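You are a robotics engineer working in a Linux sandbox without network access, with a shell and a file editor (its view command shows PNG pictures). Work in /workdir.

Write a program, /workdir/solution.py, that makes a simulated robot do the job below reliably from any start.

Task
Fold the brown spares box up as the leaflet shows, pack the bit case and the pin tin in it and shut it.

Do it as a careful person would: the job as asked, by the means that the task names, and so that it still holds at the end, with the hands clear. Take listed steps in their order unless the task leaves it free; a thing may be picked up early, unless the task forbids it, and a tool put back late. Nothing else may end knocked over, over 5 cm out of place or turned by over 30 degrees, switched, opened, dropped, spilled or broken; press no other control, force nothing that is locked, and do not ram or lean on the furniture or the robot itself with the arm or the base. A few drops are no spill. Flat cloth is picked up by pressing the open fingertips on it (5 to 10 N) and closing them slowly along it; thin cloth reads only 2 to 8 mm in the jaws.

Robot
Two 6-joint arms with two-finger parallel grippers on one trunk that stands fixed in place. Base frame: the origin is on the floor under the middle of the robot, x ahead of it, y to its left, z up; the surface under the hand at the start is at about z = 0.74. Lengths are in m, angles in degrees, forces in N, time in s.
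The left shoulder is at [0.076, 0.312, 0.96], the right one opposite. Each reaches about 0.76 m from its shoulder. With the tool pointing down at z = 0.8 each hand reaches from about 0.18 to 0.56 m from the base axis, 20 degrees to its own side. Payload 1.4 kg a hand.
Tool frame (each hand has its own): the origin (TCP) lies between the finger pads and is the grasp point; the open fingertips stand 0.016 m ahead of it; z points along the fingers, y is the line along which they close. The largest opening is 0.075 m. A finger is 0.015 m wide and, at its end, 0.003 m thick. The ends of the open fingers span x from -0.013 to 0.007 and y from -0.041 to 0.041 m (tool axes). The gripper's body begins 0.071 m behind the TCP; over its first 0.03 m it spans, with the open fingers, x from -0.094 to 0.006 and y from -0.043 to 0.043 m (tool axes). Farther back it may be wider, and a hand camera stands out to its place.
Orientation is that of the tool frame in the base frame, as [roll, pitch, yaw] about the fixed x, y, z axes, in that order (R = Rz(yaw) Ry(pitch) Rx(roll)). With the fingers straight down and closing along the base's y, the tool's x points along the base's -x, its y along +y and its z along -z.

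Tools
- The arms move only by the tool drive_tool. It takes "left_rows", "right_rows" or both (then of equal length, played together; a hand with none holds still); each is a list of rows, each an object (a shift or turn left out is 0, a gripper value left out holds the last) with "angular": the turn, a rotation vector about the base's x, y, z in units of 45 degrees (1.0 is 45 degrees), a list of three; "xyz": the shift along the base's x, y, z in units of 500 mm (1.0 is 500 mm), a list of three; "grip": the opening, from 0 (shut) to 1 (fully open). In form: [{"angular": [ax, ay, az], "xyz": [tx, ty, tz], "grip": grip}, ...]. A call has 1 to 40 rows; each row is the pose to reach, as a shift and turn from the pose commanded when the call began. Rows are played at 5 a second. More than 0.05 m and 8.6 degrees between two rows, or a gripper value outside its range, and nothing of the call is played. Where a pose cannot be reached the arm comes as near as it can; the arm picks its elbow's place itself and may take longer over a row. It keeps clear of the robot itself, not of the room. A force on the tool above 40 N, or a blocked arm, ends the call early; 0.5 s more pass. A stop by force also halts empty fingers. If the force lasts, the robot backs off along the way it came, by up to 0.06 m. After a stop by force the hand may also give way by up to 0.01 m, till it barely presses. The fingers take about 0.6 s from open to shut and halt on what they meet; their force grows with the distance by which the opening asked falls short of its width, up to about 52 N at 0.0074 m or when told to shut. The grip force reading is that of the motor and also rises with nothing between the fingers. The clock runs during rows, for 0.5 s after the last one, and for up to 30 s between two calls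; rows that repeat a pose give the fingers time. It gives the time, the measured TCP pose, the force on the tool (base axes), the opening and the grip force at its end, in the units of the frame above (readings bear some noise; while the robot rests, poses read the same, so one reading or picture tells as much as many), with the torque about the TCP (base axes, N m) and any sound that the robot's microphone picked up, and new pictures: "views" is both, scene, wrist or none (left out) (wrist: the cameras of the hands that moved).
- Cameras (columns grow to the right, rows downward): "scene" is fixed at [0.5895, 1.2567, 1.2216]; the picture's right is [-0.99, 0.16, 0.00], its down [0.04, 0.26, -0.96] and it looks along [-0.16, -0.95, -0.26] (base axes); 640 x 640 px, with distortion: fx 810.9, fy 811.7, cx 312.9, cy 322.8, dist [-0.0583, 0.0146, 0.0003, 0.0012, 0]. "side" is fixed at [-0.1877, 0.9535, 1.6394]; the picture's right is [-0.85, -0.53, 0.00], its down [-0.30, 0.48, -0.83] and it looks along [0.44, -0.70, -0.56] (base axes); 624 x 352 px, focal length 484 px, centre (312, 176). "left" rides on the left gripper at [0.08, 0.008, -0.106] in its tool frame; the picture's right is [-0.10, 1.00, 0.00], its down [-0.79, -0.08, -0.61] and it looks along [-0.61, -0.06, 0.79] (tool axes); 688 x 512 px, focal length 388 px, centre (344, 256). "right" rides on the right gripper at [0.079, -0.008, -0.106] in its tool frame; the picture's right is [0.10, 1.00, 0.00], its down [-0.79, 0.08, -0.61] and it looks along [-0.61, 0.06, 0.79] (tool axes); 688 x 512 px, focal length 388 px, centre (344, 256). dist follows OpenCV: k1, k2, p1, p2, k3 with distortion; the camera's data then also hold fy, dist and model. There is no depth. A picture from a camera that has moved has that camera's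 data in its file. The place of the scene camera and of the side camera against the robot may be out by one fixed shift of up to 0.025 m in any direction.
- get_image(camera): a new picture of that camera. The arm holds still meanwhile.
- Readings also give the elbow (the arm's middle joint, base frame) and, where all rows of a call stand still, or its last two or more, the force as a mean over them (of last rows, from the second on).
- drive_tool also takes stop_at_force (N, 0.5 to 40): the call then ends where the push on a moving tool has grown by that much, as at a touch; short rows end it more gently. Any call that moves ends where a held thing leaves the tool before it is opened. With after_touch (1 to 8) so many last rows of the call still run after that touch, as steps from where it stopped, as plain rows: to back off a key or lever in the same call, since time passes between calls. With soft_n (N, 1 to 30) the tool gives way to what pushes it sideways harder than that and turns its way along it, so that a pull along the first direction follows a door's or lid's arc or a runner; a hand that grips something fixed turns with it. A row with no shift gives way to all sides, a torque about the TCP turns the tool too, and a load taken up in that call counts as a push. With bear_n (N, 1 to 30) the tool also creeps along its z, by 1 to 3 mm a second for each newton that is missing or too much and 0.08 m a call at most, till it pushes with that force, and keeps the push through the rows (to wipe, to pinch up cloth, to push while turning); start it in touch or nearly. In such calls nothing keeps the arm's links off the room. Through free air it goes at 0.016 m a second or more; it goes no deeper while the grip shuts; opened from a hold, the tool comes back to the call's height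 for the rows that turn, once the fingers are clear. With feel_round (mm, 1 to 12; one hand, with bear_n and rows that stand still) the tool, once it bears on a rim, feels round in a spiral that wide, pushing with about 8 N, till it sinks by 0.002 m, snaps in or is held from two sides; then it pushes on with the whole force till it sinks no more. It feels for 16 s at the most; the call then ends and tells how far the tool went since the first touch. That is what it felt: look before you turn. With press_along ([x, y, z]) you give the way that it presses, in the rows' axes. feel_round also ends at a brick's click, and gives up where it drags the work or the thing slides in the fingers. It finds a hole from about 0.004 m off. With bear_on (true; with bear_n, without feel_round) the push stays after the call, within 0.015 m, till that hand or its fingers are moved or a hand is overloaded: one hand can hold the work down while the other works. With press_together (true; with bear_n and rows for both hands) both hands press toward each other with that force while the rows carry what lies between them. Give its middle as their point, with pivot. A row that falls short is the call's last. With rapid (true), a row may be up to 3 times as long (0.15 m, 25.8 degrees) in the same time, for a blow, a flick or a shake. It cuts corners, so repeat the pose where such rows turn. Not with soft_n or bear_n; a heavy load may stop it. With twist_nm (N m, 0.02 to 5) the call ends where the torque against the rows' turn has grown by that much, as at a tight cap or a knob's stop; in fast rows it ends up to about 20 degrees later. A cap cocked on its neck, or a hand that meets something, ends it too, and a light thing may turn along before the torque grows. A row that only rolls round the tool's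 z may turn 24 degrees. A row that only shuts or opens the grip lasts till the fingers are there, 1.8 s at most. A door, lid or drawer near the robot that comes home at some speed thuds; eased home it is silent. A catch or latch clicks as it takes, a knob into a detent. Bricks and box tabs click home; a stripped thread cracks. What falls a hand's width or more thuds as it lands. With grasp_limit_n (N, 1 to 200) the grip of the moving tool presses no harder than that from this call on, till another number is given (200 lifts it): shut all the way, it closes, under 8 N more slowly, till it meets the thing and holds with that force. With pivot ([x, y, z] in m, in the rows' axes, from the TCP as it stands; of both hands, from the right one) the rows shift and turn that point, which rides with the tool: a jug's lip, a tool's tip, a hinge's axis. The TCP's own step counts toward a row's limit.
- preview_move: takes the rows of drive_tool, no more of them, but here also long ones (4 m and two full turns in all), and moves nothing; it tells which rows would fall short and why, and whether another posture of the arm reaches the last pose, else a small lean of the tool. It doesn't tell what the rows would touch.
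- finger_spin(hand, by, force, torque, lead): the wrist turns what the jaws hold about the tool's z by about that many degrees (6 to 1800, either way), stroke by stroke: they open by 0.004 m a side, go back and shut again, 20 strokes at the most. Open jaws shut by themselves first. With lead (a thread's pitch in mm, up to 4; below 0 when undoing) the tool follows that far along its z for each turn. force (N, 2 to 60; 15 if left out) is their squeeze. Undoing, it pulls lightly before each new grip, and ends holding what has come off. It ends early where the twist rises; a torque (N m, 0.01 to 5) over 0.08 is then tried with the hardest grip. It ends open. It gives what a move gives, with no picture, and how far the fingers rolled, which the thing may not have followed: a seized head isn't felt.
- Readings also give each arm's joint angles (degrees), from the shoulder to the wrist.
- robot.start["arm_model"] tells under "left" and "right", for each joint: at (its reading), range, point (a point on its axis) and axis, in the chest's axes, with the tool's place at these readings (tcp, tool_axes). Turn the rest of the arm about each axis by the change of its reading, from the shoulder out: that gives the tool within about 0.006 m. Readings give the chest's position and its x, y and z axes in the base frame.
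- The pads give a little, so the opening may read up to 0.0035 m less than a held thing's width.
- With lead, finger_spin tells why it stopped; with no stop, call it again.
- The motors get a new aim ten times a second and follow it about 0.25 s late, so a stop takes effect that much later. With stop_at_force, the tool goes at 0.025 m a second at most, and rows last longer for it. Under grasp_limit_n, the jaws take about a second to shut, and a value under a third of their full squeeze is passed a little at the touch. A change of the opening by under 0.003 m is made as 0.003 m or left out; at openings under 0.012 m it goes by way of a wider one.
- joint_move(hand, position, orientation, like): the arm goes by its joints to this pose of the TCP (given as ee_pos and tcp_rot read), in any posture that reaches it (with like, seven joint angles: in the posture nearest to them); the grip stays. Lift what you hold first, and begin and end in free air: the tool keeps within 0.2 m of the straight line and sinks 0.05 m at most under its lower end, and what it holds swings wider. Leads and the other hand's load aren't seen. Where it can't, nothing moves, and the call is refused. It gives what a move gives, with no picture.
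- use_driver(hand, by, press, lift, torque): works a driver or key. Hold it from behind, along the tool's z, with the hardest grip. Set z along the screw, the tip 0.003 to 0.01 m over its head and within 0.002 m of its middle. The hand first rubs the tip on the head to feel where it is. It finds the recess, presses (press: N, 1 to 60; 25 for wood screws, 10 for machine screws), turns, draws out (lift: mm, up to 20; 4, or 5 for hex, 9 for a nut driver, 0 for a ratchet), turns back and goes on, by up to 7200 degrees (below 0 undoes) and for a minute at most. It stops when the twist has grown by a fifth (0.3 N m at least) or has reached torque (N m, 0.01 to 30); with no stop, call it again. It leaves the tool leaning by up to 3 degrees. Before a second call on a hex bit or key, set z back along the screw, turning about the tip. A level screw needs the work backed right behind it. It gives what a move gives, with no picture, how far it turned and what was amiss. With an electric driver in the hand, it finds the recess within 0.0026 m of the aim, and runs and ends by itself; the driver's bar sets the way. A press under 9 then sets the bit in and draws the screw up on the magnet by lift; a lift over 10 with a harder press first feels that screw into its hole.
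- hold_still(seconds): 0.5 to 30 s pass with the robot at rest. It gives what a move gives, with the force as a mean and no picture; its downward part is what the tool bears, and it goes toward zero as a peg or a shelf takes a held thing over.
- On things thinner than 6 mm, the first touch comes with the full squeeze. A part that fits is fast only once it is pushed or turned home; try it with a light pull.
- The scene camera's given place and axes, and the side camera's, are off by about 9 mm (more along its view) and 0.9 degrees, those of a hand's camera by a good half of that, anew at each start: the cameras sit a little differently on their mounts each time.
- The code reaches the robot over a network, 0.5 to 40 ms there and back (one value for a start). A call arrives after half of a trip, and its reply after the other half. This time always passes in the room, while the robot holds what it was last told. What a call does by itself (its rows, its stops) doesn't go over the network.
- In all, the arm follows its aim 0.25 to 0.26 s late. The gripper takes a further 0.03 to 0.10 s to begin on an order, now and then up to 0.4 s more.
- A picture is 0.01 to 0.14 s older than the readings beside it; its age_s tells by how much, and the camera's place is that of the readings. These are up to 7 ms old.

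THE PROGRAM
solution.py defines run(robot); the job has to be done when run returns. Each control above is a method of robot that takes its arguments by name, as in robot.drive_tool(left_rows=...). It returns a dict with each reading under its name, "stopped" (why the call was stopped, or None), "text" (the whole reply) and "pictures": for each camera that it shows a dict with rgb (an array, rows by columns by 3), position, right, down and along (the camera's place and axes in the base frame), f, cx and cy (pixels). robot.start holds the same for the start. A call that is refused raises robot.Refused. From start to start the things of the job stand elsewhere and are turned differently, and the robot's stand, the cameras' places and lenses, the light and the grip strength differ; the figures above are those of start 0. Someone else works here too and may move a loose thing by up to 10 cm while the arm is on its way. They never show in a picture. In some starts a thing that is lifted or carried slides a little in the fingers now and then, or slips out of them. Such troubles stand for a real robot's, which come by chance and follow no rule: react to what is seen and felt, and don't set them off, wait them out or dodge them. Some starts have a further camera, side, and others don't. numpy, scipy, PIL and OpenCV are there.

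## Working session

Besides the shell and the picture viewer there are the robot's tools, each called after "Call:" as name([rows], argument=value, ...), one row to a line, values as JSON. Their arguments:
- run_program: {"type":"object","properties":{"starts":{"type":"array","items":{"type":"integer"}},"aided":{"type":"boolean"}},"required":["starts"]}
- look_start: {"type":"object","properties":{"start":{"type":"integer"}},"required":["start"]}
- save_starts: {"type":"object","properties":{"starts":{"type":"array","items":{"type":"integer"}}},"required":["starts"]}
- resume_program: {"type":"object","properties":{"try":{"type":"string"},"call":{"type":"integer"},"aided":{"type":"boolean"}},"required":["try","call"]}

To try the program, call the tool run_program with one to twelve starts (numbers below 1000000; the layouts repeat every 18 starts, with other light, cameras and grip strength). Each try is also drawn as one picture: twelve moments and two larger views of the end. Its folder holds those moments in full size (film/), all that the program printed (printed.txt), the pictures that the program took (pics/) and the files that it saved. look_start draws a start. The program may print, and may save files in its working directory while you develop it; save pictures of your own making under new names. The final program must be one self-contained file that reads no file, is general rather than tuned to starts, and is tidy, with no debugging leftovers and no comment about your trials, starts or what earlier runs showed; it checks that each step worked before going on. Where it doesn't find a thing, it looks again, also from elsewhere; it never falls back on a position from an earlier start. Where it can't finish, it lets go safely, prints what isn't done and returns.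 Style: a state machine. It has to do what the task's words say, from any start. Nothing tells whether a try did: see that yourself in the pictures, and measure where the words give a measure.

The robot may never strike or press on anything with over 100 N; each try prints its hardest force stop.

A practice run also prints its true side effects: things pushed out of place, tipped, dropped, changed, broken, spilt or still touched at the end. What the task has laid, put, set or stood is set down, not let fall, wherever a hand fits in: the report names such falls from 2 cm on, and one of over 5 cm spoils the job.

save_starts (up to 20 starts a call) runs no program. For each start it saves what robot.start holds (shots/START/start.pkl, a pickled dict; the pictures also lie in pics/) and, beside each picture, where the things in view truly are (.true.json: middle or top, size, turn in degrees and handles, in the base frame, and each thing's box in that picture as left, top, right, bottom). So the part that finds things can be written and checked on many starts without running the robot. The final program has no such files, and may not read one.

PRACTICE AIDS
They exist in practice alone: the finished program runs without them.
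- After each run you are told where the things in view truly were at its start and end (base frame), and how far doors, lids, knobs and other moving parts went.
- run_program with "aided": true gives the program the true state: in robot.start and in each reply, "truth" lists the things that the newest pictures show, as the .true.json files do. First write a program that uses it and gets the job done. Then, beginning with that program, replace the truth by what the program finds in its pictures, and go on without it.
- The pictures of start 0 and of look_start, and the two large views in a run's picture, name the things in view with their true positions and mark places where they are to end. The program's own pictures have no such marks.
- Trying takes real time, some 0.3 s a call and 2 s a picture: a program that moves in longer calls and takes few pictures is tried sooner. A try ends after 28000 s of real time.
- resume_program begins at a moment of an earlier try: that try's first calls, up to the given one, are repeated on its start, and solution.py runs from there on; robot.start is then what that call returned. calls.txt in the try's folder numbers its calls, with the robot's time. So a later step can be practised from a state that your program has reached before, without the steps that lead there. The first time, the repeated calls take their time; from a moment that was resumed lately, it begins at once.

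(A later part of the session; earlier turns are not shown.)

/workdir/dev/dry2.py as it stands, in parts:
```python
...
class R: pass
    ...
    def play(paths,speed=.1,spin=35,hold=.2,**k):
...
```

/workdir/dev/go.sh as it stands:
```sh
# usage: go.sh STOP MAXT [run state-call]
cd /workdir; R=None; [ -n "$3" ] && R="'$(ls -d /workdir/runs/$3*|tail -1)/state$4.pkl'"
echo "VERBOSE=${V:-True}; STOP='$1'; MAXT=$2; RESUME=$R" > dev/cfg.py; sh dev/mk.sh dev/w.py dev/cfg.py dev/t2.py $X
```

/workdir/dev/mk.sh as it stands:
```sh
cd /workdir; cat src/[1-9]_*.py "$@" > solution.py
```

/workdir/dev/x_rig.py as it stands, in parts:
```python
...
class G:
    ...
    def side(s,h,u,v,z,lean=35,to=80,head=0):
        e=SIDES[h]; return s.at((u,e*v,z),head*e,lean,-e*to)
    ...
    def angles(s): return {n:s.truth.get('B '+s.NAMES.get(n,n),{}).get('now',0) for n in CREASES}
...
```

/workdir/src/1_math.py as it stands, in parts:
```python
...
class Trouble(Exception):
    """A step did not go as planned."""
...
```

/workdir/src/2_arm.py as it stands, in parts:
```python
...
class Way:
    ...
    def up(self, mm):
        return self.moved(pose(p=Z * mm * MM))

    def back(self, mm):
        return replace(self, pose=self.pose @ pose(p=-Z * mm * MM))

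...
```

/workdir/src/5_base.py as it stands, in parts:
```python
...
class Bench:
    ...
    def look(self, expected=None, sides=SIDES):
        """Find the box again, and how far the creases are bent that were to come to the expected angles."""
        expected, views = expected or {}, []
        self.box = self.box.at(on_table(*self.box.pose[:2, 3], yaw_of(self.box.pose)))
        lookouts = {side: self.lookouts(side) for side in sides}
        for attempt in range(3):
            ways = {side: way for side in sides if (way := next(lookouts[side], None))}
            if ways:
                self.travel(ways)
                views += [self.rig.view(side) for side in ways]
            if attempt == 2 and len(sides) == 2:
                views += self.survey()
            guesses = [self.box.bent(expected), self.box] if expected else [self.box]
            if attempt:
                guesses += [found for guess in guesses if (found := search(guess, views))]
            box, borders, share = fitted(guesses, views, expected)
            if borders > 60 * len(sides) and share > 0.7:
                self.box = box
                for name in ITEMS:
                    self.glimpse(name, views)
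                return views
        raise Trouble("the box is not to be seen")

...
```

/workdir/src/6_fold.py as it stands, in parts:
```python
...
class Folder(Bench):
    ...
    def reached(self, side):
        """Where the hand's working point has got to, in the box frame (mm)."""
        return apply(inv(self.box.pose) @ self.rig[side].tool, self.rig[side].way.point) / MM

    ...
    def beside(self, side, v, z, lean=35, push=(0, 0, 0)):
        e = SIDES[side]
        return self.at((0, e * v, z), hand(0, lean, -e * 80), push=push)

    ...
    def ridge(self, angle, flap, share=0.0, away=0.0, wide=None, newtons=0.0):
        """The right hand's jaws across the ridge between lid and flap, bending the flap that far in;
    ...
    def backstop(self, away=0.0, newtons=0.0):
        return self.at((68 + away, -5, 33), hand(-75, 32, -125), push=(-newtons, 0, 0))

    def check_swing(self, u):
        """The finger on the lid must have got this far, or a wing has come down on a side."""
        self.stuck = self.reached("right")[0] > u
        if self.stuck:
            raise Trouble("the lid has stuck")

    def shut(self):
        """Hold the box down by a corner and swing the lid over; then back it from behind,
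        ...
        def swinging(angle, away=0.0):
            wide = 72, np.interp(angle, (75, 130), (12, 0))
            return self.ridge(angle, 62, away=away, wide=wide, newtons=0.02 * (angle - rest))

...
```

```bash
cd /workdir; cat src/6_fold*
```

```text
# ---------------------------------------------------------------- folding

TRAY_PLACE = on_table(0.384, 0.087)       # where the box stands while its sides and front are folded up, ...
ROLL_PLACE = on_table(0.395, 0.083)       # ... while the front is rolled over, ...
LID_PLACE = on_table(0.34, 0.105, 7)      # ... and from then on
DRAG_SPOTS = ((0, 113), (48, 76), (-48, 76), (-83, 74), (-130, 68), (83, 74), (120, 70), (200, 70))


def swing(angle):
    """The back's and the lid's angles when the lid has been pushed this far round in all."""
    back = np.interp(angle, (73, 132, 145, 155, 165, 180), (40, 75, 82, 86, 88, 89))
    return {"back": back, "lid": angle - back}


class Folder(Bench):
    """The moves that fold the box. Creases spring back, so each is bent too far and held there."""

    stuck = False   # whether the lid has been felt to stick

    def at(self, spot, rot, opening=0.0, push=(0, 0, 0), at=(0, 0, 0)):
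        return touch(self.box.pose, spot, rot, opening, push, at)

    def reached(self, side):
        """Where the hand's working point has got to, in the box frame (mm)."""
        return apply(inv(self.box.pose) @ self.rig[side].tool, self.rig[side].way.point) / MM

    def tipping(self, point, axis, degrees):
        """The motion that turns the box about a line of its own frame."""
        return self.box.pose @ about(np.array(point) * MM, axis, degrees) @ inv(self.box.pose)

    def on_base(self, side, v):
        e = SIDES[side]
        return self.at((0, v, CARD), hand(-e * 25, 22, -e * 65))

    def beside(self, side, v, z, lean=35, push=(0, 0, 0)):
        e = SIDES[side]
        return self.at((0, e * v, z), hand(0, lean, -e * 80), push=push)

    def hold_down(self, side, way, newtons):
        self.travel({side: way.up(77)})
        self.play({side: [way.up(12)]}, 0.2)
        self.play({side: [way, way.pressing(newtons)]}, 0.06)

    def let_go(self, side, opening=35):
        way = self.risen(side)
        self.play({side: [way, way.opened(opening)]}, grasp_limit_n=FULL_GRIP)
        self.lift(side)

    def grip(self, side, thickness, newtons=FULL_GRIP):
        """Shut the jaws on card."""
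        self.play({side: [self.rig[side].way.opened(0)]}, hold=0.6, grasp_limit_n=newtons)
        if not thickness - 2.6 < self.rig[side].opening < thickness + 5:
            raise Trouble(f"the {side} hand has missed the card")

    def shift(self, side, way, goal):
        """Slide the box to the goal with the hand that grips it. Gives the hand's new waypoint."""
        way = way.moved(goal @ inv(self.box.pose))
        self.play({side: [way.pressing(1)]}, 0.06, 15, 0.4)
        self.box = self.box.at(goal)
        return way

    def drag(self, goal):
        """Slide the flat blank to the goal under two fingers. To turn it, they stand near its panels' corners."""
        avoid, poses = self.obstacles(), [blend(self.box.pose, goal, s) for s in np.linspace(0, 1.04, 5)]
        spots = [np.array([apply(where, np.array((u, e * v, CARD)) * MM) for where in poses])
                 for side, e in SIDES.items() for u, v in DRAG_SPOTS if v < SIDE_FOLD or self.box[side + " side"] < 5]

        def track(side, path):
            for lean in (15, 5, 25, 35, 45):
                rot = turn(X, -SIDES[side] * 5) @ hand(0, lean, self.rig[side].facing(path.mean(0)) / 2)
                ways = [touch(pose(p=spot), (0, 0, 0), rot) for spot in path]
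                if (self.fits(side, [ways[0].up(60), *ways, ways[-1].up(60)])
                        and self.fits(side, [ways[0].up(60), ways[0].up(14)], avoid)):
                    return ways

        pairs = [(left, right) for left, right in permutations(spots, 2) if (left - right)[:, 1].min() > 0.125]
        for pair in sorted(pairs, key=lambda pair: np.linalg.norm((pair[0] - pair[1])[2] - Y * 0.225)):
            tracks = {side: track(side, path) for side, path in zip(SIDES, pair)}
            if all(tracks.values()):
                self.approach({side: ways[0].up(60) for side, ways in tracks.items()})
                self.haul(tracks, 11)
                self.lift(*SIDES, by=45)
                self.box = self.box.at(goal)
                return
        raise Trouble("the blank is out of reach")

    def lift_side(self, side):
        """Pinch a flat side's edge against a finger that stands on the base, and tip it up."""
        e, width = SIDES[side], 135 - SIDE_FOLD

        def pinch(tilt, span, opening, v=66):
            rot = turn(X, e * tilt) @ hand(0, 0.6 * max(0, tilt - 10) - 1)
            return self.at((0, e * v, CARD), rot, opening, (0, 0, -22), (3, -e * span / 2, 0))

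        first = pinch(-4, WIDE, WIDE, 64)
        self.approach({side: first.pressing(0).up(67), OTHER[side]: self.beside(OTHER[side], 170, 130, 15)})
        self.play({side: [first.pressing(0).up(12)]}, 0.15)
        self.play({side: [first.pressing(0).up(1), first]}, 0.05)
        self.play({side: [pinch(tilt, 68, 50) for tilt in (-4, -4, *np.arange(-4, -0.9, 0.5))]}, 0.05, hold=0,
                  grasp_limit_n=15)
        inside, path = self.rig[side].opening - width, []
        for angle in range(4, 60, 4):
            edge = inside + width * cos(angle), width * sin(angle) - CARD / 2
            if bearing(edge) < 24:
                tilt = bearing(edge)
                path.append(pinch(tilt, np.hypot(*edge), 50))
        self.play({side: path}, 0.08, 25, 0.6)
        wide = pinch(tilt, WIDE, WIDE)
        self.play({side: [wide, wide.pressing(0), wide.pressing(0).up(7), pinch(0, WIDE, WIDE).pressing(0).up(57)]},
                  grasp_limit_n=FULL_GRIP)

    def fold_side(self, side):
        e, other = SIDES[side], OTHER[side]

        def arc(angle, newtons=0.0, radius=30.0):
            c, s = cos(angle), sin(angle)
            return self.beside(side, SIDE_FOLD + radius * c + 3 * s, CARD / 2 + radius * s - 3 * c,
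                               push=(0, -e * newtons * s, newtons * c))

        hold = self.on_base(other, e * 5)
        self.approach({side: self.beside(side, 130, 70, 15), other: hold.up(77)})
        self.play({side: [self.beside(side, 152, 25)], other: [hold.up(17)]}, 0.2)
        self.play({side: [self.beside(side, 145, 12), self.beside(side, 138, 2.5)],
                   other: [hold, hold.pressing(18)]}, 0.06)
        self.play({side: [self.beside(side, 131, 3), arc(12, 1, 38)]
                   + [arc(a, min(5, a / 8), max(30, 40 - a / 5)) for a in (*range(20, 136, 8), 138)]}, 0.05, hold=4)
        self.play({side: [arc(a) for a in range(135, 55, -15)] + [self.beside(side, 120, 60)]})
        self.lift(side, other)

    def on_ear(self, side, end, angle, radius):
        """The spot low on an ear's outside where a fingertip pushes it, and the push's direction."""
        name, k = f"{side} {end} ear", 1 if end == "back" else -1
        return self.box.on(name, (k * (EAR_FOLD + radius), SIDES[side] * 107, -6), {name: angle, side + " side": 82})

    def fold_back_ear(self, side):
        """Push the ear round with the inner finger, and squeeze it against the side."""
        e = SIDES[side]

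        def jaws(spot, angle, opening, push=(0, 0, 0)):
            rot = turn(X, -e * np.interp(angle, (40, 85), (31, 0))) @ hand(e * np.interp(angle, (10, 75), (55, 0)), 5, 0)
            return self.at(spot, rot, opening, push, (0, -e * opening / 2, 0))

        def ear(angle, newtons=0.0):
            spot, normal = self.on_ear(side, "back", angle, 36)
            return jaws(spot, angle, np.interp(angle, (45, 80), (0, 117 - e * spot[1])), normal * newtons)

        self.play({side: [ear(-25).up(60), ear(-25)]}, 0.15)
        self.play({side: [ear(a, 2.2 * (a > 0)) for a in range(-25, 76, 10)]}, 0.06, hold=0)
        self.play({side: [ear(a, 2) for a in range(85, 126, 10)]}, 0.06, hold=0)
        self.play({side: [jaws((37, e * 76, 18), 125, 16)]}, 0.02, hold=3)
        self.play({side: [ear(a) for a in range(120, 74, -15)] + [ear(75).up(60)]})

    def fold_front_ear(self, side):
        e = SIDES[side]

        def ear(angle, newtons=0.0):
            lean, toward, radius = (np.interp(angle, (0, 45, 90, 135), values) for values in
                                    ((38, 31, 20, 12), (100, 66, 32, 35), (42, 41, 39, 36)))
            spot, normal = self.on_ear(side, "front", angle, radius)
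            return self.at(spot, hand(-e * (110 + max(0, angle) / 9), lean, -e * toward), push=normal * newtons)

        self.play({side: [self.at((-60, e * 150, 110), hand(-e * 70, 20, -e * 90)), ear(-25).up(60), ear(-25)]}, 0.15)
        self.play({side: [ear(a, 2.6 * (a > 0)) for a in (*range(-25, 136, 12), 138)]}, 0.07, hold=3)
        self.play({side: [ear(a) for a in range(135, 44, -15)] + [ear(45).up(60)]}, 0.12)

    def fold_ears(self, side, ends):
        """Fold the side's ears at these ends in, and push the side upright again."""
        e, other = SIDES[side], OTHER[side]
        hold = self.on_base(other, -e * 50)
        self.approach({side: self.beside(side, 150, 110, 15), other: hold.up(77)})
        self.hold_down(other, hold, 20)
        for end in ends:
            (self.fold_front_ear if end == "front" else self.fold_back_ear)(side)
        outside = [self.beside(side, 130, 90, 25), self.beside(side, 125, 30, 25)]
        self.play({side: outside + [self.beside(side, 92, 30, 25, (0, -2 * e, 0))]}, 0.12, hold=1.6)
        self.play({side: outside[::-1]}, 0.12)
        self.lift(other)

    def on_side(self, side, u, angle, lean):
        """The open jaws astride a standing side."""
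        e = SIDES[side]
        spot, _ = self.box.on(side + " side", (u, e * 107, CARD / 2), {side + " side": angle})
        return self.at(spot, turn(X, -e * (90 - angle)) @ hand(0, lean), 30)

    def scoop(self, spot, angle, lean, push):
        """The left hand's lower finger under the left edge of a panel that has swung so far up
        (> 0: toward the robot), at this spot of the box frame."""
        rot = turn(Y, -angle / 3.5)
        tip = spot + rot @ (10 * sin(0.7 * angle), 0, -8)
        return self.at(np.maximum(tip, (-np.inf, -np.inf, 5.5)), rot @ turn(X, -60) @ hand(0, lean), WIDE, push,
                       (0, WIDE / 2, 0))

    def raise_front(self):
        """Tilt the box by its right side, slip a finger under the front and swing that up."""
        def arc(angle, share=1.0, v=76):
            radius = 54 + 0.2 * max(0, angle - 30)
            force = share * spring(angle) / (radius * MM)
            return self.scoop((-FOLD - radius * cos(angle), v, CARD / 2 + radius * sin(angle)), -angle, -14,
                              (force * sin(angle), -share * angle / 30, force * cos(angle)))

        wall, outside = self.on_side("right", 0, self.box["right side"], 5), arc(0, 0, 114)
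        self.approach({"right": wall.up(60), "left": outside.up(70)})
        self.play({"right": [wall], "left": [outside.up(10)]}, 0.15)
        self.grip("right", CARD)
        wall, pivot = wall.opened(0), self.box.on("right side", (0, -107, CARD / 2))[0]
        tilt = self.tipping((253, 0, 0), Y, 5) @ self.tipping(pivot, X, 18)
        self.play({"right": [wall.moved(tilt)], "left": [outside]}, 0.05, 15)
        self.play({"left": [arc(0, 0)]}, 0.06)
        self.play({"right": [wall.up(5)]}, 0.04, 15)
        self.let_go("right", 30)
        self.hold_down("right", self.at((-12, -25, CARD), hand(45, 34, 80)), 24)
        self.play({"left": [arc(a) for a in (*range(15, 61, 9), 65, 71, 77, 83, 90)]}, 0.06, hold=4)
        self.play({"left": [arc(a, 0) for a in range(81, 53, -9)] + [arc(54, 0, 140), self.beside("left", 170, 110)]})
        self.lift("right")

    def roll_front(self):
        """Push the front upright, roll it over the ears, squeeze it flat and let its tabs into their slots."""
        def jaws(spot, lean, opening, finger, push):
            return self.at(spot, turn(Y, -lean) @ hand(-90, 22), opening, push, (3, finger * opening / 2, 0))

        def curl(front, roll, lean, push, opening=0.0, away=0.0):
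            spot, _ = self.box.on("inner", (INNER_FOLD - 24, 36, -away - 3 * cos(roll)),
                                  {"front": front, "top": roll / 2, "inner": roll / 2})
            return jaws(spot, lean, opening, 1, push)

        def cup(front, lean=36, opening=72, away=0.0):
            """The jaws round a front that is rolled already, but not latched."""
            spot, normal = self.box.on("front", (-FOLD - 37, 36, -away), {"front": front})
            way = jaws(spot, lean, opening, -1, normal * max(0, front - 52) / 10)
            return replace(way, point=way.point * (1, -1, 1))

        def squeeze(z, opening, lean, push):
            return jaws((-64, 36, z), lean, opening, -1, push)

        wall = self.take("right", self.on_side("right", 15, self.box["right side"], 3), CARD, FULL_GRIP, ROLL_PLACE)
        self.play({"right": [way.pressing(12) for way in (wall, self.on_side("right", 15, 88, 3).opened(0))]}, 0.05, 20)
        self.look({"right side": 88, "front": self.box["front"]}, ["left"])

        front = self.box["front"]
        angles = np.linspace(front, 88, 6)
        if self.box["top"] + self.box["inner"] < 50:
            first = curl(front - 4, 0, 19, (0, 0, 0), away=12)
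            moves = ([curl(a, 0, 24, (2.4 * (a - front) / (88 - front), 0, 0)) for a in angles],
                     [curl(88, a, 24, (3.8, 0, 0), 2.5 * a) for a in (5, 10, 15, 20)],
                     [curl(88, a, 23, (4.9 - a / 36, 0, (30 - a) / 8), 50) for a in range(30, 91, 10)])
        else:
            first = cup(front, away=10)
            moves = ([cup(a) for a in angles], [cup(88, 36, 40), cup(88, 20, 42)])
        self.travel({"left": first.moved(pose(p=(-0.026, 0, 0.06)))})
        self.play({"left": [first.moved(pose(p=(-0.017, 0, 0.022))), first]}, 0.12)
        for path in moves:
            self.play({"left": path}, 0.05, hold=0.4)
        if self.reached("left")[0] < -42:
            raise Trouble("the front has not rolled over")
        self.play({"left": [squeeze(28, 40, 15, (2, 0, -8)), squeeze(24, 36, 8, (1, 0, -6)),
                            squeeze(20, 33, 3, (0, 0, -4))]}, 0.04)
        self.play({"left": [squeeze(17, 26, 0, (0, 0, -3)), squeeze(15, 22, 0, (0, 0, -2)),
                            squeeze(13, 10, 0, (0, 0, -2)).opened(0)]}, 0.01, hold=1)
        self.let_go("right", 30)
        self.seat_tabs()

    def seat_tabs(self):
        """Slacken the grip on the rolled front under the right hand's push, until its tabs slip home and click."""
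        squeezing = self.rig["left"].way.pressing(5)
        top = self.at((self.reached("left")[0] + 9, -52, 47), hand(15, 30, 85))
        self.play({"right": [top.up(43), top.up(8)]})
        self.play({"right": [top.up(1), top.pressing(18)]}, 0.05, hold=0.6)
        for opening, newtons in ((0, 24), (0, 15), (0, 10), (0, 6), (14, FULL_GRIP), (0, FULL_GRIP)) * 3:
            self.play({"left": [squeezing.opened(opening)]}, hold=1, grasp_limit_n=newtons)
            if self.latched:
                break
        way = self.risen("left")
        self.play({"left": [way, way.opened(30 if self.latched else 60)]}, grasp_limit_n=FULL_GRIP)
        self.lift(*SIDES, by=60)

    def take(self, side, way, thickness, newtons, goal):
        """Come down on a wall, grip it and slide the box to the goal. Gives the hand's waypoint."""
        self.approach({side: way.up(65)})
        self.play({side: [way]}, 0.12)
        self.grip(side, thickness, newtons)
        return self.shift(side, way.opened(0), goal)

    def grab_front(self, lean=35):
        return self.take("right", self.at((-58.3, -50, 24), hand(90, lean), 35), 3 * CARD, 16, LID_PLACE)

    def slide(self, goal):
        """Take the box to the goal by a standing side, which spares the front's tabs."""
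        motion, avoid = goal @ inv(self.box.pose), self.obstacles()
        for u, lean, side in product((-10, 20, -30), (5, 17, -7, 30), self.standing_sides()):
            way = self.on_side(side, u, self.box[side + " side"], lean).up(7)
            ways = [way.up(65), way, way.moved(motion), way.moved(motion).up(65)]
            if self.fits(side, ways) and self.fits(side, [way.up(65), way.up(35)], avoid):
                self.park(OTHER[side])
                self.take(side, way, CARD, FULL_GRIP, goal)
                return self.let_go(side, 30)
        raise Trouble("the box is out of reach")

    def standing_sides(self):
        return [side for side in SIDES if self.box[side + " side"] > 55]

    def raise_back(self):
        """Tilt the box by its front, slip a finger under the lid and swing lid and back up."""
        def arc(angle, share=1.0, v=108):
            lid = min(angle / 4, 15) + max(0, angle - 105)
            force = share * (spring(angle - lid) / 0.105 if angle <= 105 else spring(lid) / 0.062)
            spot, _ = self.box.on("lid", (FOLD + 105, v, CARD / 2), {"back": angle - lid, "lid": lid})
            return self.scoop(spot, angle, 10, (-force * sin(angle), -share * angle / 60, force * cos(angle)))

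        front, outside = self.grab_front(), arc(0, 0, 143)
        self.travel({"left": outside.up(70)})
        self.play({"left": [outside.up(10)], "right": [front.moved(self.tipping((-63, 0, 0), Y, -9))]}, 0.15, 30)
        self.play({"left": [outside.up(5), arc(0, 0).up(5)]}, 0.06)
        self.play({"left": [arc(15)], "right": [front.pressing(12)]}, 0.04, 15)
        self.play({"left": [arc(a) for a in (*range(20, 61, 10), *range(70, 116, 9))]}, 0.08, hold=3)
        self.play({"left": [arc(a, 0) for a in range(105, 55, -10)] + [arc(55, 0, 160), self.beside("left", 180, 140)]})
        self.let_go("right")

    def astride(self, side, panel, spot, slant, angles=None, push=(0, 0, 0)):
        """The shut jaws on both faces of a panel, come from its far edge at a slant from the hand's side."""
        e, motion = SIDES[side], self.box.local(panel, angles)
        rot = motion[:3, :3] @ turn(Z, e * slant) @ ((0, 0, -1), (e, 0, 0), (0, -e, 0))
        return self.at(apply(motion, np.array(spot) * (1, e, 1) * MM) / MM, rot, 0, push)

    def on_wing(self, side, angles=None, push=(0, 0, 0)):
        return self.astride(side, side + " wing", (LID_FOLD + 75, WING_FOLD + 21, CARD / 2), 38, angles, push)

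    def leftward(self, way, mm):
        return way.moved(pose(p=self.box.pose[:3, 1] * mm * MM))

    def crease_lid(self):
        """Tilt the box until the left wing is in reach, and bend the lid against the back by it."""
        back, lid = self.box["back"], self.box["lid"]

        def bent(angle, share=1.0):
            force = share * spring(angle, 2 * WING_FOLD) / (WALL * MM)
            return self.on_wing("left", {"lid": angle}, (force * sin(back), 0, -force * cos(back)))

        front, tilt = self.grab_front(), pose(p=X * 0.012) @ self.tipping((-63, 0, 0), Y, -25)
        self.play({"right": [front.moved(tilt).pressing(3)]}, 0.15)
        rot = self.on_wing("left", {"lid": lid + 8}).pose[:3, :3]
        wing = Way(tilt @ pose(rot, self.on_wing("left").pose[:3, 3]), 50)
        self.travel({"left": self.leftward(wing, 40)})
        self.play({"left": [wing]}, 0.08)
        self.grip("left", CARD)
        self.play({"left": [bent(30)], "right": [replace(front, push=self.box.pose[:3, :3] @ (-2, 0, -12))]}, 0.08, 25)
        self.play({"left": [bent(45), bent(64)]}, 0.08, 25, 3)
        self.play({"left": [bent(52, 0.6), bent(40, 0.2), bent(32, 0)]}, 0.08, 25)
        way = self.risen("left").opened(30)
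        self.play({"left": [way, way.back(50)]})
        self.let_go("right")

    def twist_wing(self, side):
        def wing(angle):
            return self.on_wing(side, {side + " wing": angle})

        first = self.on_wing(side).opened(50)
        self.travel({side: first.back(40)})
        self.play({side: [first]}, 0.08)
        self.grip(side, CARD)
        self.play({side: [wing(a) for a in np.linspace(self.box[side + " wing"], 134, 13)]}, hold=3)
        self.play({side: [wing(a) for a in np.linspace(134, 80, 6)] + [wing(80).opened(25)]
                   + [wing(a).opened(35).back(50) for a in (80, 60, 40, 20)]})

    def squeezing(self, side, out, slant):
        """The waypoints on which the jaws come to a standing wing, so far out on the lid; those on which
        a fingertip pushes it inward and squeezes it against the lid; and those on which they leave."""
        def jaws(v, before, behind, push=(0, 0), out=out):
            push = self.box.local("lid")[:3, :3] @ (0, -SIDES[side] * push[0], push[1])
            return self.astride(side, "lid", (LID_FOLD + out, v, (before - behind) / 2), slant, None,
                                push).opened(before + behind)

        return ([jaws(118, 25, 10)],
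                [jaws(97, 26, 10), jaws(90, 29, 9, (1.2, 0.3)), jaws(82, 27, 4, (2.5, 0)), jaws(72, 23, 0, (3.5, 0)),
                 jaws(64, 16, 0, (4, 0)), jaws(58, 10, 0, (4, 0))],
                [jaws(60, 25, 0), jaws(62, 42, 0), jaws(62, 50, 7), jaws(112, 50, 7, out=2 * out - 12)])

    def squeeze_wing(self, side):
        come, inward, leave = self.squeezing(side, 76, 60)
        hold = self.rig[OTHER[side]].way
        against = [replace(hold, push=-way.push, point=apply(inv(hold.pose) @ way.pose, way.point)) for way in inward]
        self.play({side: come})
        self.play({side: inward, OTHER[side]: against}, 0.04, hold=3)
        self.play({side: leave, OTHER[side]: [hold]}, 0.08)

    def square_wings(self):
        """Squeeze both wings once more, each hand against the other."""
        come, inward, leave = (dict(zip(SIDES, paths)) for paths in
                               zip(*(self.squeezing(side, 56, 52) for side in SIDES)))
        self.approach({side: path[0].back(30) for side, path in come.items()})
        self.play(come)
        self.play(inward, 0.04, hold=3)
        self.play(leave, 0.08)
        self.stuck = False

    def fold_wing(self, side):
        """Clamp the lid with the other hand and tilt the box by it into reach. A twist sets the wing
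        nearly square, and a squeeze so square that it will pass inside the side."""
        other, level = OTHER[side], self.box
        tilt = self.tipping((-63, 0, 0), Y, level["back"] + level["lid"] - 100)
        clear_of_wing = level[other + " wing"] > 30
        hold = self.astride(other, "lid", (FLAP_FOLD - 10, 47 if clear_of_wing else 58, CARD / 2), 63)
        self.approach({other: hold.opened(50).back(44), side: self.beside(side, 130, 190, 15)})
        self.play({other: [hold.opened(50)]}, 0.08)
        self.grip(other, CARD)
        self.play({other: [hold.moved(blend(np.eye(4), tilt, s)) for s in (0.5, 1)]}, 0.08, 25)
        self.box = level.at(tilt @ level.pose)
        self.twist_wing(side)
        self.squeeze_wing(side)
        self.play({other: [hold.moved(blend(tilt, np.eye(4), s)) for s in (0.5, 1)]}, 0.08, 25)
        self.box = level.bent({side + " wing": 89})
        self.play({other: [hold.opened(30), hold.opened(30).back(44)]})

    def fold_flap(self):
        """Tilt the box until the flap is in reach, and twist that in, giving with the lid."""
        back, lid = self.box["back"], self.box["lid"]

        def flap(angle):
            give = np.clip(143 - back - lid - 0.8 * angle, 51 - back - lid, 0) / 2
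            return self.astride("left", "flap", (FLAP_FOLD + 14, 40, CARD / 2), 28,
                                {"back": back + give, "lid": lid + give, "flap": angle})

        front, tilt = self.grab_front(lean=45), self.tipping((-63, 0, 0), Y, -12)
        self.play({"right": [front.moved(tilt).pressing(3)]})
        first = flap(self.box["flap"]).moved(tilt).opened(50)
        self.travel({"left": self.leftward(first, 65)})
        self.play({"left": [first]}, 0.08)
        self.grip("left", CARD)
        angles = np.linspace(self.box["flap"] + 18, 112, 11)
        self.play({"left": [flap(a) for a in angles], "right": [front.pressing(10)]}, hold=4)
        last = flap(62).opened(30)
        self.play({"left": [flap(a) for a in np.linspace(112, 62, 6)] + [last, last.back(50)]})
        self.lift("left", by=50)
        self.let_go("right")

    def ridge(self, angle, flap, share=0.0, away=0.0, wide=None, newtons=0.0):
        """The right hand's jaws across the ridge between lid and flap, bending the flap that far in;
        or, with `wide` (opening, lean), only the finger on the lid."""
        angles = {**swing(angle), "flap": flap}
        lid, lid_normal = self.box.on("lid", (FLAP_FOLD - 22, -5, -away - (0 if wide else 3)), angles)
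        tip, flap_normal = self.box.on("flap", (FLAP_FOLD + 21, -5, -away), angles)
        lever = (tip - self.box.on("lid", (LID_FOLD, 0, 0), angles)[0]) * MM
        fu, fz = share * np.linalg.solve([flap_normal[::2], (-lever[2], lever[0])],
                                         (0.195 * max(0, flap - 60), spring(angles["lid"], 2 * WING_FOLD)))
        opening, lean = wide or (np.linalg.norm(lid - tip), bearing((lid - tip)[::2]))
        return self.at(lid, turn(Y, -lean) @ hand(90, 30), opening, (fu, 0, fz) + newtons * lid_normal,
                       (3, -opening / 2, 0))

    def backstop(self, away=0.0, newtons=0.0):
        return self.at((68 + away, -5, 33), hand(-75, 32, -125), push=(-newtons, 0, 0))

    def check_swing(self, u):
        """The finger on the lid must have got this far, or a wing has come down on a side."""
        self.stuck = self.reached("right")[0] > u
        if self.stuck:
            raise Trouble("the lid has stuck")

    def shut(self):
        """Hold the box down by a corner and swing the lid over; then back it from behind,
        bend the flap in behind the front and press it home."""
        def swinging(angle, away=0.0):
            wide = 72, np.interp(angle, (75, 130), (12, 0))
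            return self.ridge(angle, 62, away=away, wide=wide, newtons=0.02 * (angle - rest))

        rest = self.box["back"] + self.box["lid"]
        first = swinging(rest, 16 + 45 * cos(rest))
        corner = self.at((-55.5, 78, 47), hand(-80, 48, -86), 4, at=(6, 0, 0))
        self.approach({"left": corner.up(60), "right": first.back(70)})
        self.play({"left": [corner.up(8)], "right": [first]})
        self.play({"left": [corner.up(1), corner.pressing(15)]}, 0.05)
        self.play({"right": [swinging(angle) for angle in np.linspace(rest, 138, 9)]}, 0.06, hold=0.4)
        self.check_swing(5)
        self.play({"left": [corner, corner.up(5).back(50)], "right": [swinging(138), swinging(142)]})
        self.play({"left": [self.beside("left", 150, 120), self.backstop(14).up(70), self.backstop(14)],
                   "right": [swinging(149)]}, 0.12)
        self.check_swing(-7)
        self.play({"left": [self.backstop()], "right": [self.ridge(149, 62, newtons=1)]}, 0.04)
        tuck = ([self.ridge(149, flap, 0.45) for flap in (70, 80, 88, 95, 100, 104)]
                + [self.ridge(angle, 104, 0.45) for angle in (152, 157, 160, 163, 165, 167)])
        self.play({"right": tuck, "left": [self.backstop(0, max(0, way.push @ self.box.pose[:3, 0] - 1))
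                                           for way in tuck]}, 0.03, 15)
        home = [self.ridge(167, 104, wide=wide, newtons=2) for wide in ((35, 15), (42, -6))]
        home += [self.ridge(angle, 90, wide=(42, -6), newtons=n) for angle, n in ((174, 3), (178, 3.5))]
        self.play({"right": home, "left": [self.backstop(0, 1)]}, 0.03, 15, 2)
        self.play({"left": [self.backstop(8)]})
        self.lift(*SIDES)
```

```bash
cd /workdir; cat src/7_pack* src/8_job*; cat dev/w.py dev/t2.py
```

```text
# ---------------------------------------------------------------- packing

SLOTS = {"bit case": -35, "pin tin": 37}                  # v of each item's place in the box
HOMES = {"left": (0.35, 0.34), "right": (0.35, -0.11)}    # where each hand has things best in reach
PACKING_LEANS = (15, 7, 22, 29)                           # those that keep the hand off lid and front
HOVER, LOW, HIGH = 70, 14, 53                             # heights of looking, carrying and passing the walls, mm


def raised(where, mm):
    return pose(p=Z * mm * MM) @ where


def holding(where, lean):
    """The open jaws across an item."""
    return touch(where, (0, 0, 3.5 + 7 * sin(lean)), hand(0, lean), WIDE - 3)


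class Packer(Bench):
    """The moves that fetch the items, park them and put them in the box. A plan is
    the hand to use, its waypoints from hovering over the item on, and the skill to use them."""

    def packed(self, name):
        if name not in self.items:
            return False
        u, v, _ = apply(inv(self.box.pose), item_solid(name, self.items[name])).T / MM
        v = v * np.sign(SLOTS[name])
        return self.latched and -54 < u.min() and u.max() < 58 and -8 < v.min() and v.max() < 81

    def in_the_way(self, name, zone):
        return name in self.items and (footprint([item_solid(name, self.items[name])]) & zone).any()

    def hands_for(self, name):
        return sorted(SIDES, key=lambda side: np.linalg.norm(self.items[name][:2, 3] - self.rig[side].points[0, :2]))

    def clear(self, name, poses, height):
        """Whether the item can pass through these poses at this height (mm)."""
        solids = self.box.solids() + [item_solid(other, self.items[other]) for other in self.items if other != name]
        blocked = footprint([solid for solid in solids if solid[:, 2].max() > TABLE + (height - 4) * MM])
        blocked = (distance_to(blocked) < 0.008) | (self.room < 0.008)
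        blocked &= distance_to(footprint([item_solid(name, poses[0])])) > 0.008
        swept = [item_solid(name, blend(a, b, s)) for a, b in zip(poses, poses[1:]) for s in np.linspace(0, 1, 12)]
        return not (footprint(swept) & blocked).any()

    def grips(self, side, where, leans, avoid):
        """An item's poses, either way round, and the leans in which this hand can take it."""
        for lean, flip in product(leans, (0, 180)):
            way = holding(where @ pose(turn(Z, flip)), lean)
            if self.fits(side, [way, way.up(HOVER)], avoid):
                yield where @ pose(turn(Z, flip)), lean

    def plan_packing(self, name):
        avoid = self.obstacles(name)
        for side in self.hands_for(name):
            slot, over, beside = (self.box.pose @ pose(p=np.array(spot) * MM) for spot in
                                  ((0, SLOTS[name], CARD), (-8, SLOTS[name], HIGH), (10, SIDES[side] * 155, 0)))
            for where, lean in self.grips(side, self.items[name], PACKING_LEANS, avoid):
                if np.abs(apply(inv(self.box.pose), where[:3, 3])[:2]).max() < SIDE_FOLD * MM:
                    route = [raised(where, HIGH)]
                else:
                    height = LOW if self.clear(name, [where, beside], LOW) else HIGH
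                    route = [raised(where, height), raised(beside, height), raised(beside, HIGH)]
                ways = [holding(stop, lean) for stop in (*route, over, raised(slot, 32), slot)]
                narrow = [way.opened(ITEMS[name][1]) for way in ways]
                if self.fits(side, narrow[:-2], avoid) and self.fits(side, narrow[-3:]):
                    return side, [holding(where, lean).up(HOVER), holding(where, lean), *ways], self.carry
        return self.plan_parking(name, footprint([]))

    def plan_parking(self, name, zone):
        """Take the item as near to a hand's home as can be, outside the zone: carried, or else towed."""
        avoid, start = self.obstacles(name), self.items[name]
        others = [item_solid(other, self.items[other]) for other in self.items if other != name]
        space = np.min([distance_to(footprint(self.box.solids() + others)), distance_to(zone) + 0.02, self.room], 0)
        for side in self.hands_for(name):
            spots = np.array(list(product(np.arange(0.23, 0.58, 0.02), np.arange(-0.45, 0.55, 0.02))))
            spots = spots[(look_up(space, spots) > 0.065) & (SIDES[side] * (spots[:, 1] - self.box.pose[1, 3]) > 0)]
            spots = sorted(spots, key=lambda spot: np.linalg.norm(spot - HOMES[side]))
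            for where, lean in self.grips(side, start, (15, 5, 27, 38), avoid):
                for spot, turned in product(spots[:25], (0, 40, -40, 80, -80)):
                    end = on_table(*spot, self.rig[side].facing(spot) + turned)
                    ways = [holding(where, lean).up(HOVER)] + [holding(stop, lean) for stop in
                                                               (where, raised(where, LOW), raised(end, LOW), end)]
                    if (self.fits(side, [holding(end, 15).up(HOVER), holding(end, 15)], avoid)
                            and self.clear(name, [where, end], LOW) and self.fits(side, ways[2:], avoid)):
                        return side, ways, self.carry
            ends = (on_table(*spot, yaw_of(start)) for spot in spots if np.linalg.norm(spot - start[:2, 3]) > 0.03)
            ends = islice((end for end in ends if self.clear(name, [start, end], 0)), 25)
            for end in sorted(ends, key=lambda end: not any(self.grips(side, end, PACKING_LEANS[:2], avoid))):
                facing = self.rig[side].facing(start[:3, 3])
                for lean, turned, aside in product((20, 32, 42), (0, 60, -60), (0, 35, -35)):
                    a, b = (touch(pose(p=stop[:3, 3]), (0, 0, ITEMS[name][2] + 2),
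                                  hand(facing + turned, slope, facing + aside))
                            for stop, slope in ((start, lean), (end, 20)))
                    ways = [a.up(HOVER).opened(WIDE), a, b, b.up(HOVER).opened(WIDE)]
                    if self.fits(side, [a]) and self.fits(side, ways, avoid):
                        return side, ways, self.tow
        raise Trouble(f"no way to take the {name}")

    def sight(self, name, side):
        """Note the item from where the hand is or else from either side of there; forget it if it isn't seen."""
        way, avoid = self.risen(side), self.obstacles()
        misfit = self.note_item(name, [self.rig.view(side)])
        for turned in (60, -60):
            path = [way, way.up(30), way.up(30).moved(about(way.pose[:3, 3], Z, turned))]
            if misfit > 16 and self.fits(side, path, avoid):
                self.play({side: path}, hold=0.4)
                misfit = self.note_item(name, [self.rig.view(side)])
                self.play({side: path[::-1]})
        if misfit > 16:
            self.items.pop(name)
            raise Trouble(f"the {name} is not where it was")

    def move(self, name, plan):
        """Hover over the item until a picture from there bears the plan out, and follow that."""
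        for _ in range(4):
            (side, ways, skill), expected = plan(), self.items[name]
            self.park(OTHER[side])
            self.travel({side: ways[0]})
            self.sight(name, side)
            for found in (self.items[name], self.items[name] @ pose(turn(Z, 180))):
                distance, angle = gap(found, expected)
                if distance < 0.009 and angle < 8:
                    skill(name, side, [way.moved(found @ inv(expected)) for way in ways[:2]] + ways[2:])
                    return self.sight(name, side)
        raise Trouble(f"no steady view of the {name}")

    def carry(self, name, side, ways):
        width, arm = ITEMS[name][1], self.rig[side]
        self.play({side: ways[:2]}, 0.12)
        self.play({side: [ways[1].opened(width - 16)]}, hold=0.8, grasp_limit_n=30)
        held = arm.opening
        try:
            for way in ways[2:]:
                if abs(arm.opening - width) > 6:
                    raise Trouble(f"the {name} is not in the jaws")
                self.play({side: [way.opened(width - 16)]}, 0.04 if way is ways[-1] else 0.14, carrying=True)
        except Trouble:
            self.items.pop(name)
            if arm.opening > width - 6:
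                self.set_down(side)
            raise
        loose = ways[-1].opened(held + 10)
        self.play({side: [loose, loose, loose.up(25), loose.up(HOVER).opened(held + 20)]}, grasp_limit_n=FULL_GRIP)

    def set_down(self, side):
        """Lower what the hand holds until it rests on something."""
        self.rig.relax(side)
        way = self.rig[side].way
        way = way.opened(way.opening - 16).up(min(0, (TABLE + 0.021 - way.pose[2, 3]) / MM))
        self.play({side: [way]}, 0.03, carrying=True, stop_at_force=8)

    def tow(self, name, side, ways):
        _, a, b, away = ways
        self.haul({side: [a, b]}, 8)
        self.play({side: [away]}, 0.12)

    def find(self, name):
        """Look for an item: over the whole table, then from close by at each part of it."""
        if self.note_item(name, self.survey()) < 30:
            return
        for side, spot in product(SIDES, product((0.3, 0.58), (0.12, 0.36))):
            target = np.array(spot) * (1, SIDES[side])
            way = viewpoint(target, self.rig[side].facing(target), 0.5 * target[0] - 0.05, 0.36)
            if self.fits(side, [way], self.obstacles()):
                self.park(OTHER[side])
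                self.travel({side: way})
                if self.note_item(name, [self.rig.view(side)]) < 30:
                    return


# ---------------------------------------------------------------- the state machine

# the part of the table that the hands need for folding
WORK_ROOM = np.array([(0.2, 0.31), (0.5, 0.36), (0.56, 0.28), (0.48, -0.06), (0.39, -0.105), (0.26, -0.075)])


@dataclass
class State:
    """A step of the job: whether it is done, how to do it, and the angles it is to leave."""
    name: str
    done: bool
    action: Callable
    angles: dict = field(default_factory=dict)
    tries: int = 4


def stages(where, goal):
    """The poses by way of which the box goes to the goal: a long turn is made there, in parts."""
    turned = wrap(yaw_of(goal) - yaw_of(where))
    if abs(turned) < 50:
        return [goal]
    parts = int(abs(turned) / 55) + 1
    return [on_table(*goal[:2, 3], yaw_of(where) + turned * i / parts)
            for i in range(int(gap(where, goal)[0] < 0.025), parts + 1)]


class Job(Folder, Packer):
    failed = False   # whether the last state ran into trouble

    def swept(self, poses):
        """The table map's cells that the box needs to pass through these poses."""
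        return distance_to(footprint([solid for a, b in zip(poses, poses[1:]) for s in np.linspace(0, 1, 12)
                                      for solid in self.box.at(blend(a, b, s)).solids()])) < 0.012

    def placing(self, folding):
        """The states that bring the box to its place and keep the items out of its and the hands' way."""
        goal = LID_PLACE if self.latched else TRAY_PLACE
        distance, angle = gap(self.box.pose, goal)
        slack = 0.4 if self.failed else 2 if not folding else 1.2 if self.box["left side"] > 9 else 0.7
        placed = distance < 0.014 * slack and angle < 4 * slack
        poses = [self.box.pose] + ([self.box.pose] if placed else stages(self.box.pose, goal))
        room = footprint([WORK_ROOM] if folding else [])
        for name in ITEMS:
            yield State(f"move the {name} out of the way",
                        self.packed(name) or not self.in_the_way(name, self.swept(poses[:2]) | room & placed),
                        partial(self.move, name, partial(self.plan_parking, name, self.swept(poses) | room)), tries=8)
        yield State("put the box in place", placed,
                    partial(self.slide if self.standing_sides() else self.drag, poses[1]), tries=14)

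    def states(self):
        """All states in the leaflet's order."""
        yield State("find the blank", self.calibrated, self.calibrate, tries=3)
        if not self.calibrated:
            return
        box, lid = self.box, {name: self.box[name] for name in ("back", "lid")}
        shut, folding = box["back"] + box["lid"] > 170, box["flap"] < 45
        if not shut:
            for name in ITEMS:
                yield State(f"find the {name}", name in self.items, partial(self.find, name), tries=8)
            yield from self.placing(folding)
        if not self.latched:
            for side in SIDES:
                name = side + " side"
                yield State(f"lift the {name}", box[name] > 9, partial(self.lift_side, side), {name: 18}, 7)
                yield State(f"fold the {name} up", box[name] > 55, partial(self.fold_side, side), {name: 77})
            for side in SIDES:
                ends = [end for end in ("back", "front") if box[f"{side} {end} ear"] < 65]
                yield State(f"fold the {side} ears in", not ends and box[side + " side"] > 69,
                            partial(self.fold_ears, side, ends),
                            {side + " side": 78, side + " front ear": 88, side + " back ear": 88})
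            yield State("fold the front up", box["front"] > 30, self.raise_front, {"front": 45})
        yield State("roll the front over until its tabs click", self.latched, self.roll_front,
                    {"front": 88, "top": 85, "inner": 95, "left side": 88, "right side": 88})
        yield State("fold the back up", box["back"] > 32, self.raise_back, {"back": 44, "lid": 1})
        yield State("crease the lid", box["lid"] > 20, self.crease_lid, {**lid, "lid": 31})
        for side in SIDES:
            name = side + " wing"
            yield State(f"fold the {name} in", box[name] > 70, partial(self.fold_wing, side), {**lid, name: 89})
        yield State("fold the flap in", not folding, self.fold_flap, {**lid, "flap": 61})
        for name in ITEMS:
            yield State(f"pack the {name}", shut or self.packed(name),
                        partial(self.move, name, partial(self.plan_packing, name)), tries=8)
        yield State("square the wings", not self.stuck, self.square_wings, lid)
        yield State("shut the lid", shut, self.shut, {**swing(180), "flap": 87})

    def back_off(self, side):
        """Stop pushing, let go and draw the hand away."""
        self.rig.relax(side)
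        arm = self.rig[side]
        way = arm.way.opened(min(WIDE, arm.opening + 16))
        self.play({side: [way]}, hold=0.6, grasp_limit_n=FULL_GRIP)
        for path in ([way.back(35), way.back(35).up(40)], [way.back(35)], [way.up(50)],
                     [self.homeward(side, way, 30).up(35)]):
            if way.pose[2, 3] < TABLE + 0.22 and self.fits(side, path, leeway=0):
                return self.play({side: path}, 0.08)

    def attempt(self, action, *arguments):
        """Run an action. Gives whether it went through; if not, the hands are left free."""
        try:
            action(*arguments)
            return True
        except Trouble as trouble:
            print("  trouble:", trouble)
        for side in SIDES:
            with suppress(Trouble):
                self.back_off(side)
        return False

    def run(self):
        tries = Counter()
        while state := next((state for state in self.states() if not state.done), None):
            tries[state.name] += 1
            if tries[state.name] > state.tries:
                break
            print(state.name)
            self.failed = not self.attempt(state.action)
            if self.calibrated and not any(self.attempt(self.look, state.angles) for _ in range(2)):
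                break
        self.attempt(self.park, *SIDES)
        undone = [state.name for state in self.states() if not state.done]
        print("Not done: " + "; ".join(undone) if undone else "The box is folded, packed and shut.")


def run(robot):
    Job(robot).run()

# ======== dev wrapper
import pickle, os, time
np.set_printoptions(linewidth=200,suppress=True,precision=1)
class Spy:
    NAMES={'front':'front wall','top':'wall top','inner':'inner wall','back':'back wall','flap':'lid flap','left wing':'left lid wing','right wing':'right lid wing'}
    def __init__(s,robot): s.r=robot; s.n=0; s.truth={}; s.start=robot.start; s.Refused=robot.Refused; s.t=0; s.off=None; s.seen={}; s.tr(robot.start)
    def tr(s,o):
        s.t=o.get('t',s.t)
        for t in o.get('truth') or []: s.truth[t['name'].replace('brown spares box','B')]=t
    def __getattr__(s,k):
        f=getattr(s.r,k)
        def g(**a):
            o=f(**a); s.n+=1; s.tr(o); s.last=o
            if k=='drive_tool':
                extra=[l for l in o['text'].split('\n') if not l.startswith(('t:','left_','right_','chest','head p','left joints allow','right joints allow','stops so far','stopped in'))]
                if extra or o['stopped']: print(f'  #{s.n} >>',o['stopped'],extra)
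            return o
        return g
    def ang(s,n): return s.truth.get('B '+s.NAMES.get(n,n),{}).get('now',0)
    def pose(s,n='B'):
        b=s.truth[n]; T=on_table(*b['centre'][:2],b['yaw']+90*(n=='B'))
        return T if s.off is None else s.off@T
    def changes(s):
        o=' '.join(''.join(w[0] for w in k[2:].split())+'=%.0f'%t['now'] for k,t in sorted(s.truth.items()) if 'now' in t and abs(t['now']-s.seen.get(k,0))>=1.5)
        s.seen.update({k:t['now'] for k,t in s.truth.items() if 'now' in t and abs(t['now']-s.seen.get(k,0))>=1.5}); return o
    def boxerr(s,B):
        if 'B' not in s.truth: return ''
        d=inv(B)@s.pose(); return 'box[%.0f %.0f %.0f]'%(*(d[:2,3]*1000),yaw_of(d))+(' t%s'%s.truth['B']['tilt'] if s.truth['B']['tilt'] else '')
def short(n): return ''.join(w[0] for w in n.split()) if ' ' in n else n
def spy_on(job,spy):
    rig=job.rig; play0=Rig.play; keep=[]
    def play(paths,*a,**k):
        try: return play0(rig,paths,*a,**k)
        finally:
            if job.box is not None and job.calibrated:
                o=[]
                for h in paths:
                    A=rig[h]; T=inv(job.box.pose)@A.tool
                    if T[2,3]<.17 and (VERBOSE or A.way.push.any()): o.append(f"{h[0]} {apply(T,A.way.point)*1000} F{np.round(job.box.pose[:3,:3].T@spy.last[h+'_force']).astype(int)} w{A.opening:.1f}/{spy.last[h+'_gripper_force']:.0f}")
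                c=spy.changes()
                if o or c: print(f'  #{spy.n}',*o,c,spy.boxerr(job.box.pose))
    job.play=rig.play=play
    def view(side):
        v=Rig.view(rig,side); p=spy.last['pictures'][side]
        pickle.dump(dict(pic={k:p[k] for k in('rgb','f','cx','cy')},eye=v.eye,q=v.q,side=side,truth=spy.truth,off=spy.off,box=job.box and (job.box.pose,job.box.angles)),open(f'view{spy.n:03d}.pkl','wb')); return v
    rig.view=view
    def look(expected=None,*a,**k):
        spy.looks=spy.__dict__.get("looks",0)+1
        r=type(job).look(job,expected,*a,**k); b=job.box
        print(f'  #{spy.n} t={spy.t:.0f} saw {b.pose[:2,3]*1000} {yaw_of(b.pose):.1f}',spy.boxerr(b.pose),' '.join(f'{short(n)}={b[n]:.0f}/{spy.ang(n):.0f}' for n in expected or ()),spy.changes()); return r
    job.look=look
def save(job,spy):
    d={k:v for k,v in job.__dict__.items() if k not in('rig','play','look','box','states','attempt')}
    arms={h:{**a.__dict__,'way':a.way.__dict__} for h,a in job.rig.arms.items()}
    pickle.dump(dict(d=d,arms=arms,box=job.box and job.box.__dict__,clicks=job.rig.clicks,spy={k:getattr(spy,k) for k in('n','truth','off','seen')}),open(f'state{spy.n}.pkl','wb'))
def load(job,spy,f):
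    S=pickle.load(open(f,'rb')); job.__dict__.update(S['d']); job.rig.clicks=S.get('clicks',0); job.box=Box(**S['box']); spy.__dict__.update(S['spy'])
    for h,a in S['arms'].items(): a['mount_error']=a['mount_error'] if a['mount_error'].ndim==2 else twist(a['mount_error']); job.rig[h].__dict__.update(a); job.rig[h].way=Way(**a['way']); job.rig[h].adrift=False
_print=print; LOG=open('log.txt','w',buffering=1)
def print(*a,**k): _print(*a,file=LOG,**k)
class Stop(Exception): pass
_refine=refine
def refine(*a,**k):
    r=_refine(*a,**k)
    if 'free' not in k: print('   refine',r[1],round(r[2],2))
    return r
_rf=robust_fit
def robust_fit(res,sp):
    x=_rf(res,sp); f=res(x); print('cal rms %.2f mean %.2f'%(f.std(),np.abs(f).mean()),len(f)//6,*[v for a in x[3:].reshape(2,18) for v in (a[:3]*1e3,np.degrees(a[6:12]),a[12:15]*1e3)]); return x
def run(robot):
    spy=Spy(robot)
    if RESUME: spy.start=pickle.load(open('/workdir/shots/1/start.pkl','rb'))
    job=Job(spy); spy_on(job,spy); t0=time.time()
    if RESUME: load(job,spy,RESUME)
    def states():
        if job.calibrated and spy.off is None and 'B' in spy.truth: spy.off=job.box.pose@inv(spy.pose()); print('off',(job.box.pose-inv(spy.off)@job.box.pose)[:2,3]*1000,round(yaw_of(spy.off),1))
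        if job.calibrated: save(job,spy)
        for st in Job.states(job):
            if not st.done and spy.__dict__.get('shown')!=spy.n:
                spy.shown=spy.n
                print(f'== #{spy.n} t={spy.t:.0f} real={time.time()-t0:.0f}',*[f'{short(n)} {w[:2,3]*1000}'+(f' err{(inv(spy.pose(n))@w)[:2,3]*1000} {(yaw_of(inv(spy.pose(n))@w)+90)%180-90:.0f}' if n in spy.truth else '') for n,w in job.items.items()])
                if STOP and re.search(STOP,st.name): raise Stop()
                again=spy.__dict__.get('prev')==st.name and not st.name.startswith(('put','move','pack')); spy.prev=st.name
                spy.troubles=spy.__dict__.get('troubles',0)+again
                if spy.troubles>=MAXT: raise Stop()
            yield st
    job.states=states
    def attempt(action,*a):
        ok=Job.attempt(job,action,*a); spy.troubles=getattr(spy,'troubles',0)+(not ok) if 'troubles' in spy.__dict__ else int(not ok)
        if spy.troubles>=MAXT: raise Stop()
        return ok
    job.attempt=attempt
    try: job.run()
    except Stop: pass
    _print('calls',spy.n,'real',round(time.time()-t0),'troubles',spy.__dict__.get('troubles'),open('log.txt').read().split('\n')[-2][:200])
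```

```bash
cd /workdir; python3 - <<'E'
import re
p='src/6_fold.py'; s=open(p).read()
old=s[s.index('    def check_swing(self, u):'):s.index('    def shut(self):')]
s=s.replace(old,'')
s=s.replace('''            return self.ridge(angle, 62, away=away, wide=wide, newtons=0.02 * (angle - rest))

''','''            return self.ridge(angle, 62, away=away, wide=wide, newtons=0.02 * (angle - rest))

        def check(angle, u):
            """The finger on the lid must have got this far, or a wing has come down on a side."""
            self.stuck = self.reached("right")[0] > u
            if self.stuck:
                self.play({"right": [swinging(a) for a in np.linspace(angle, rest, 9)] + [first, first.back(70)]}, 0.06)
                raise Trouble("the lid has stuck")

''')
s=s.replace('''        self.check_swing(5)
        self.play({"left": [corner, corner.up(5).back(50)], "right": [swinging(138), swinging(142)]})
        self.play({"left": [self.beside("left", 150, 120), self.backstop(14).up(70), self.backstop(14)],
                   "right": [swinging(149)]}, 0.12)
        self.check_swing(-7)
''','''        check(138, 5)
        self.play({"left": [corner, corner.up(5).back(50)], "right": [swinging(138), swinging(142)]})
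        self.play({"left": [self.beside("left", 150, 120)], "right": [swinging(149)]}, 0.12, hold=0.4)
        check(149, -7)
        self.play({"left": [self.backstop(14).up(70), self.backstop(14)]}, 0.12)
''')
open(p,'w').write(s)

p='src/5_base.py'; s=open(p).read()
s=s.replace('''        """Find the box again, and how far the creases are bent that were to come to the expected angles."""
        expected, views = expected or {}, []
''','''        """Find the box again, how its lid stands, and how far the creases are bent that were to come
        to the expected angles."""
        raised_lid = {name: self.box[name] for name in ("back", "lid") if self.box["back"] > 20}
        expected, views = {**raised_lid, **(expected or {})}, []
''')
open(p,'w').write(s)

p='src/8_job.py'; s=open(p).read()
s=s.replace('''        box, lid = self.box, {name: self.box[name] for name in ("back", "lid")}
''','''        box = self.box
''')
s=s.replace('{**lid, "lid": 31}','{"lid": 31}').replace('{**lid, name: 89}','{name: 89}').replace('{**lid, "flap": 61}','{"flap": 61}').replace('self.square_wings, lid)','self.square_wings)')
open(p,'w').write(s)
E
grep -n "lid" src/8_job.py; V=True sh dev/go.sh '' 4 098 333; ls runs | tail -4; nproc; free -g
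```

```text
32:        return distance_to(footprint([solid for a, b in zip(poses, poses[1:]) for s in np.linspace(0, 1, 12)
33:                                      for solid in self.box.at(blend(a, b, s)).solids()])) < 0.012
48:                    partial(self.slide if self.standing_sides() else self.drag, poses[1]), tries=14)
56:        shut, folding = box["back"] + box["lid"] > 170, box["flap"] < 45
74:        yield State("fold the back up", box["back"] > 32, self.raise_back, {"back": 44, "lid": 1})
75:        yield State("crease the lid", box["lid"] > 20, self.crease_lid, {"lid": 31})
84:        yield State("shut the lid", shut, self.shut, {**swing(180), "flap": 87})
098_start56
098_start57
098_start59
099_start59
2
               total        used        free      shared  buff/cache   available
Mem:               3           0           3           0           0           3
Swap:              0           0           0
```

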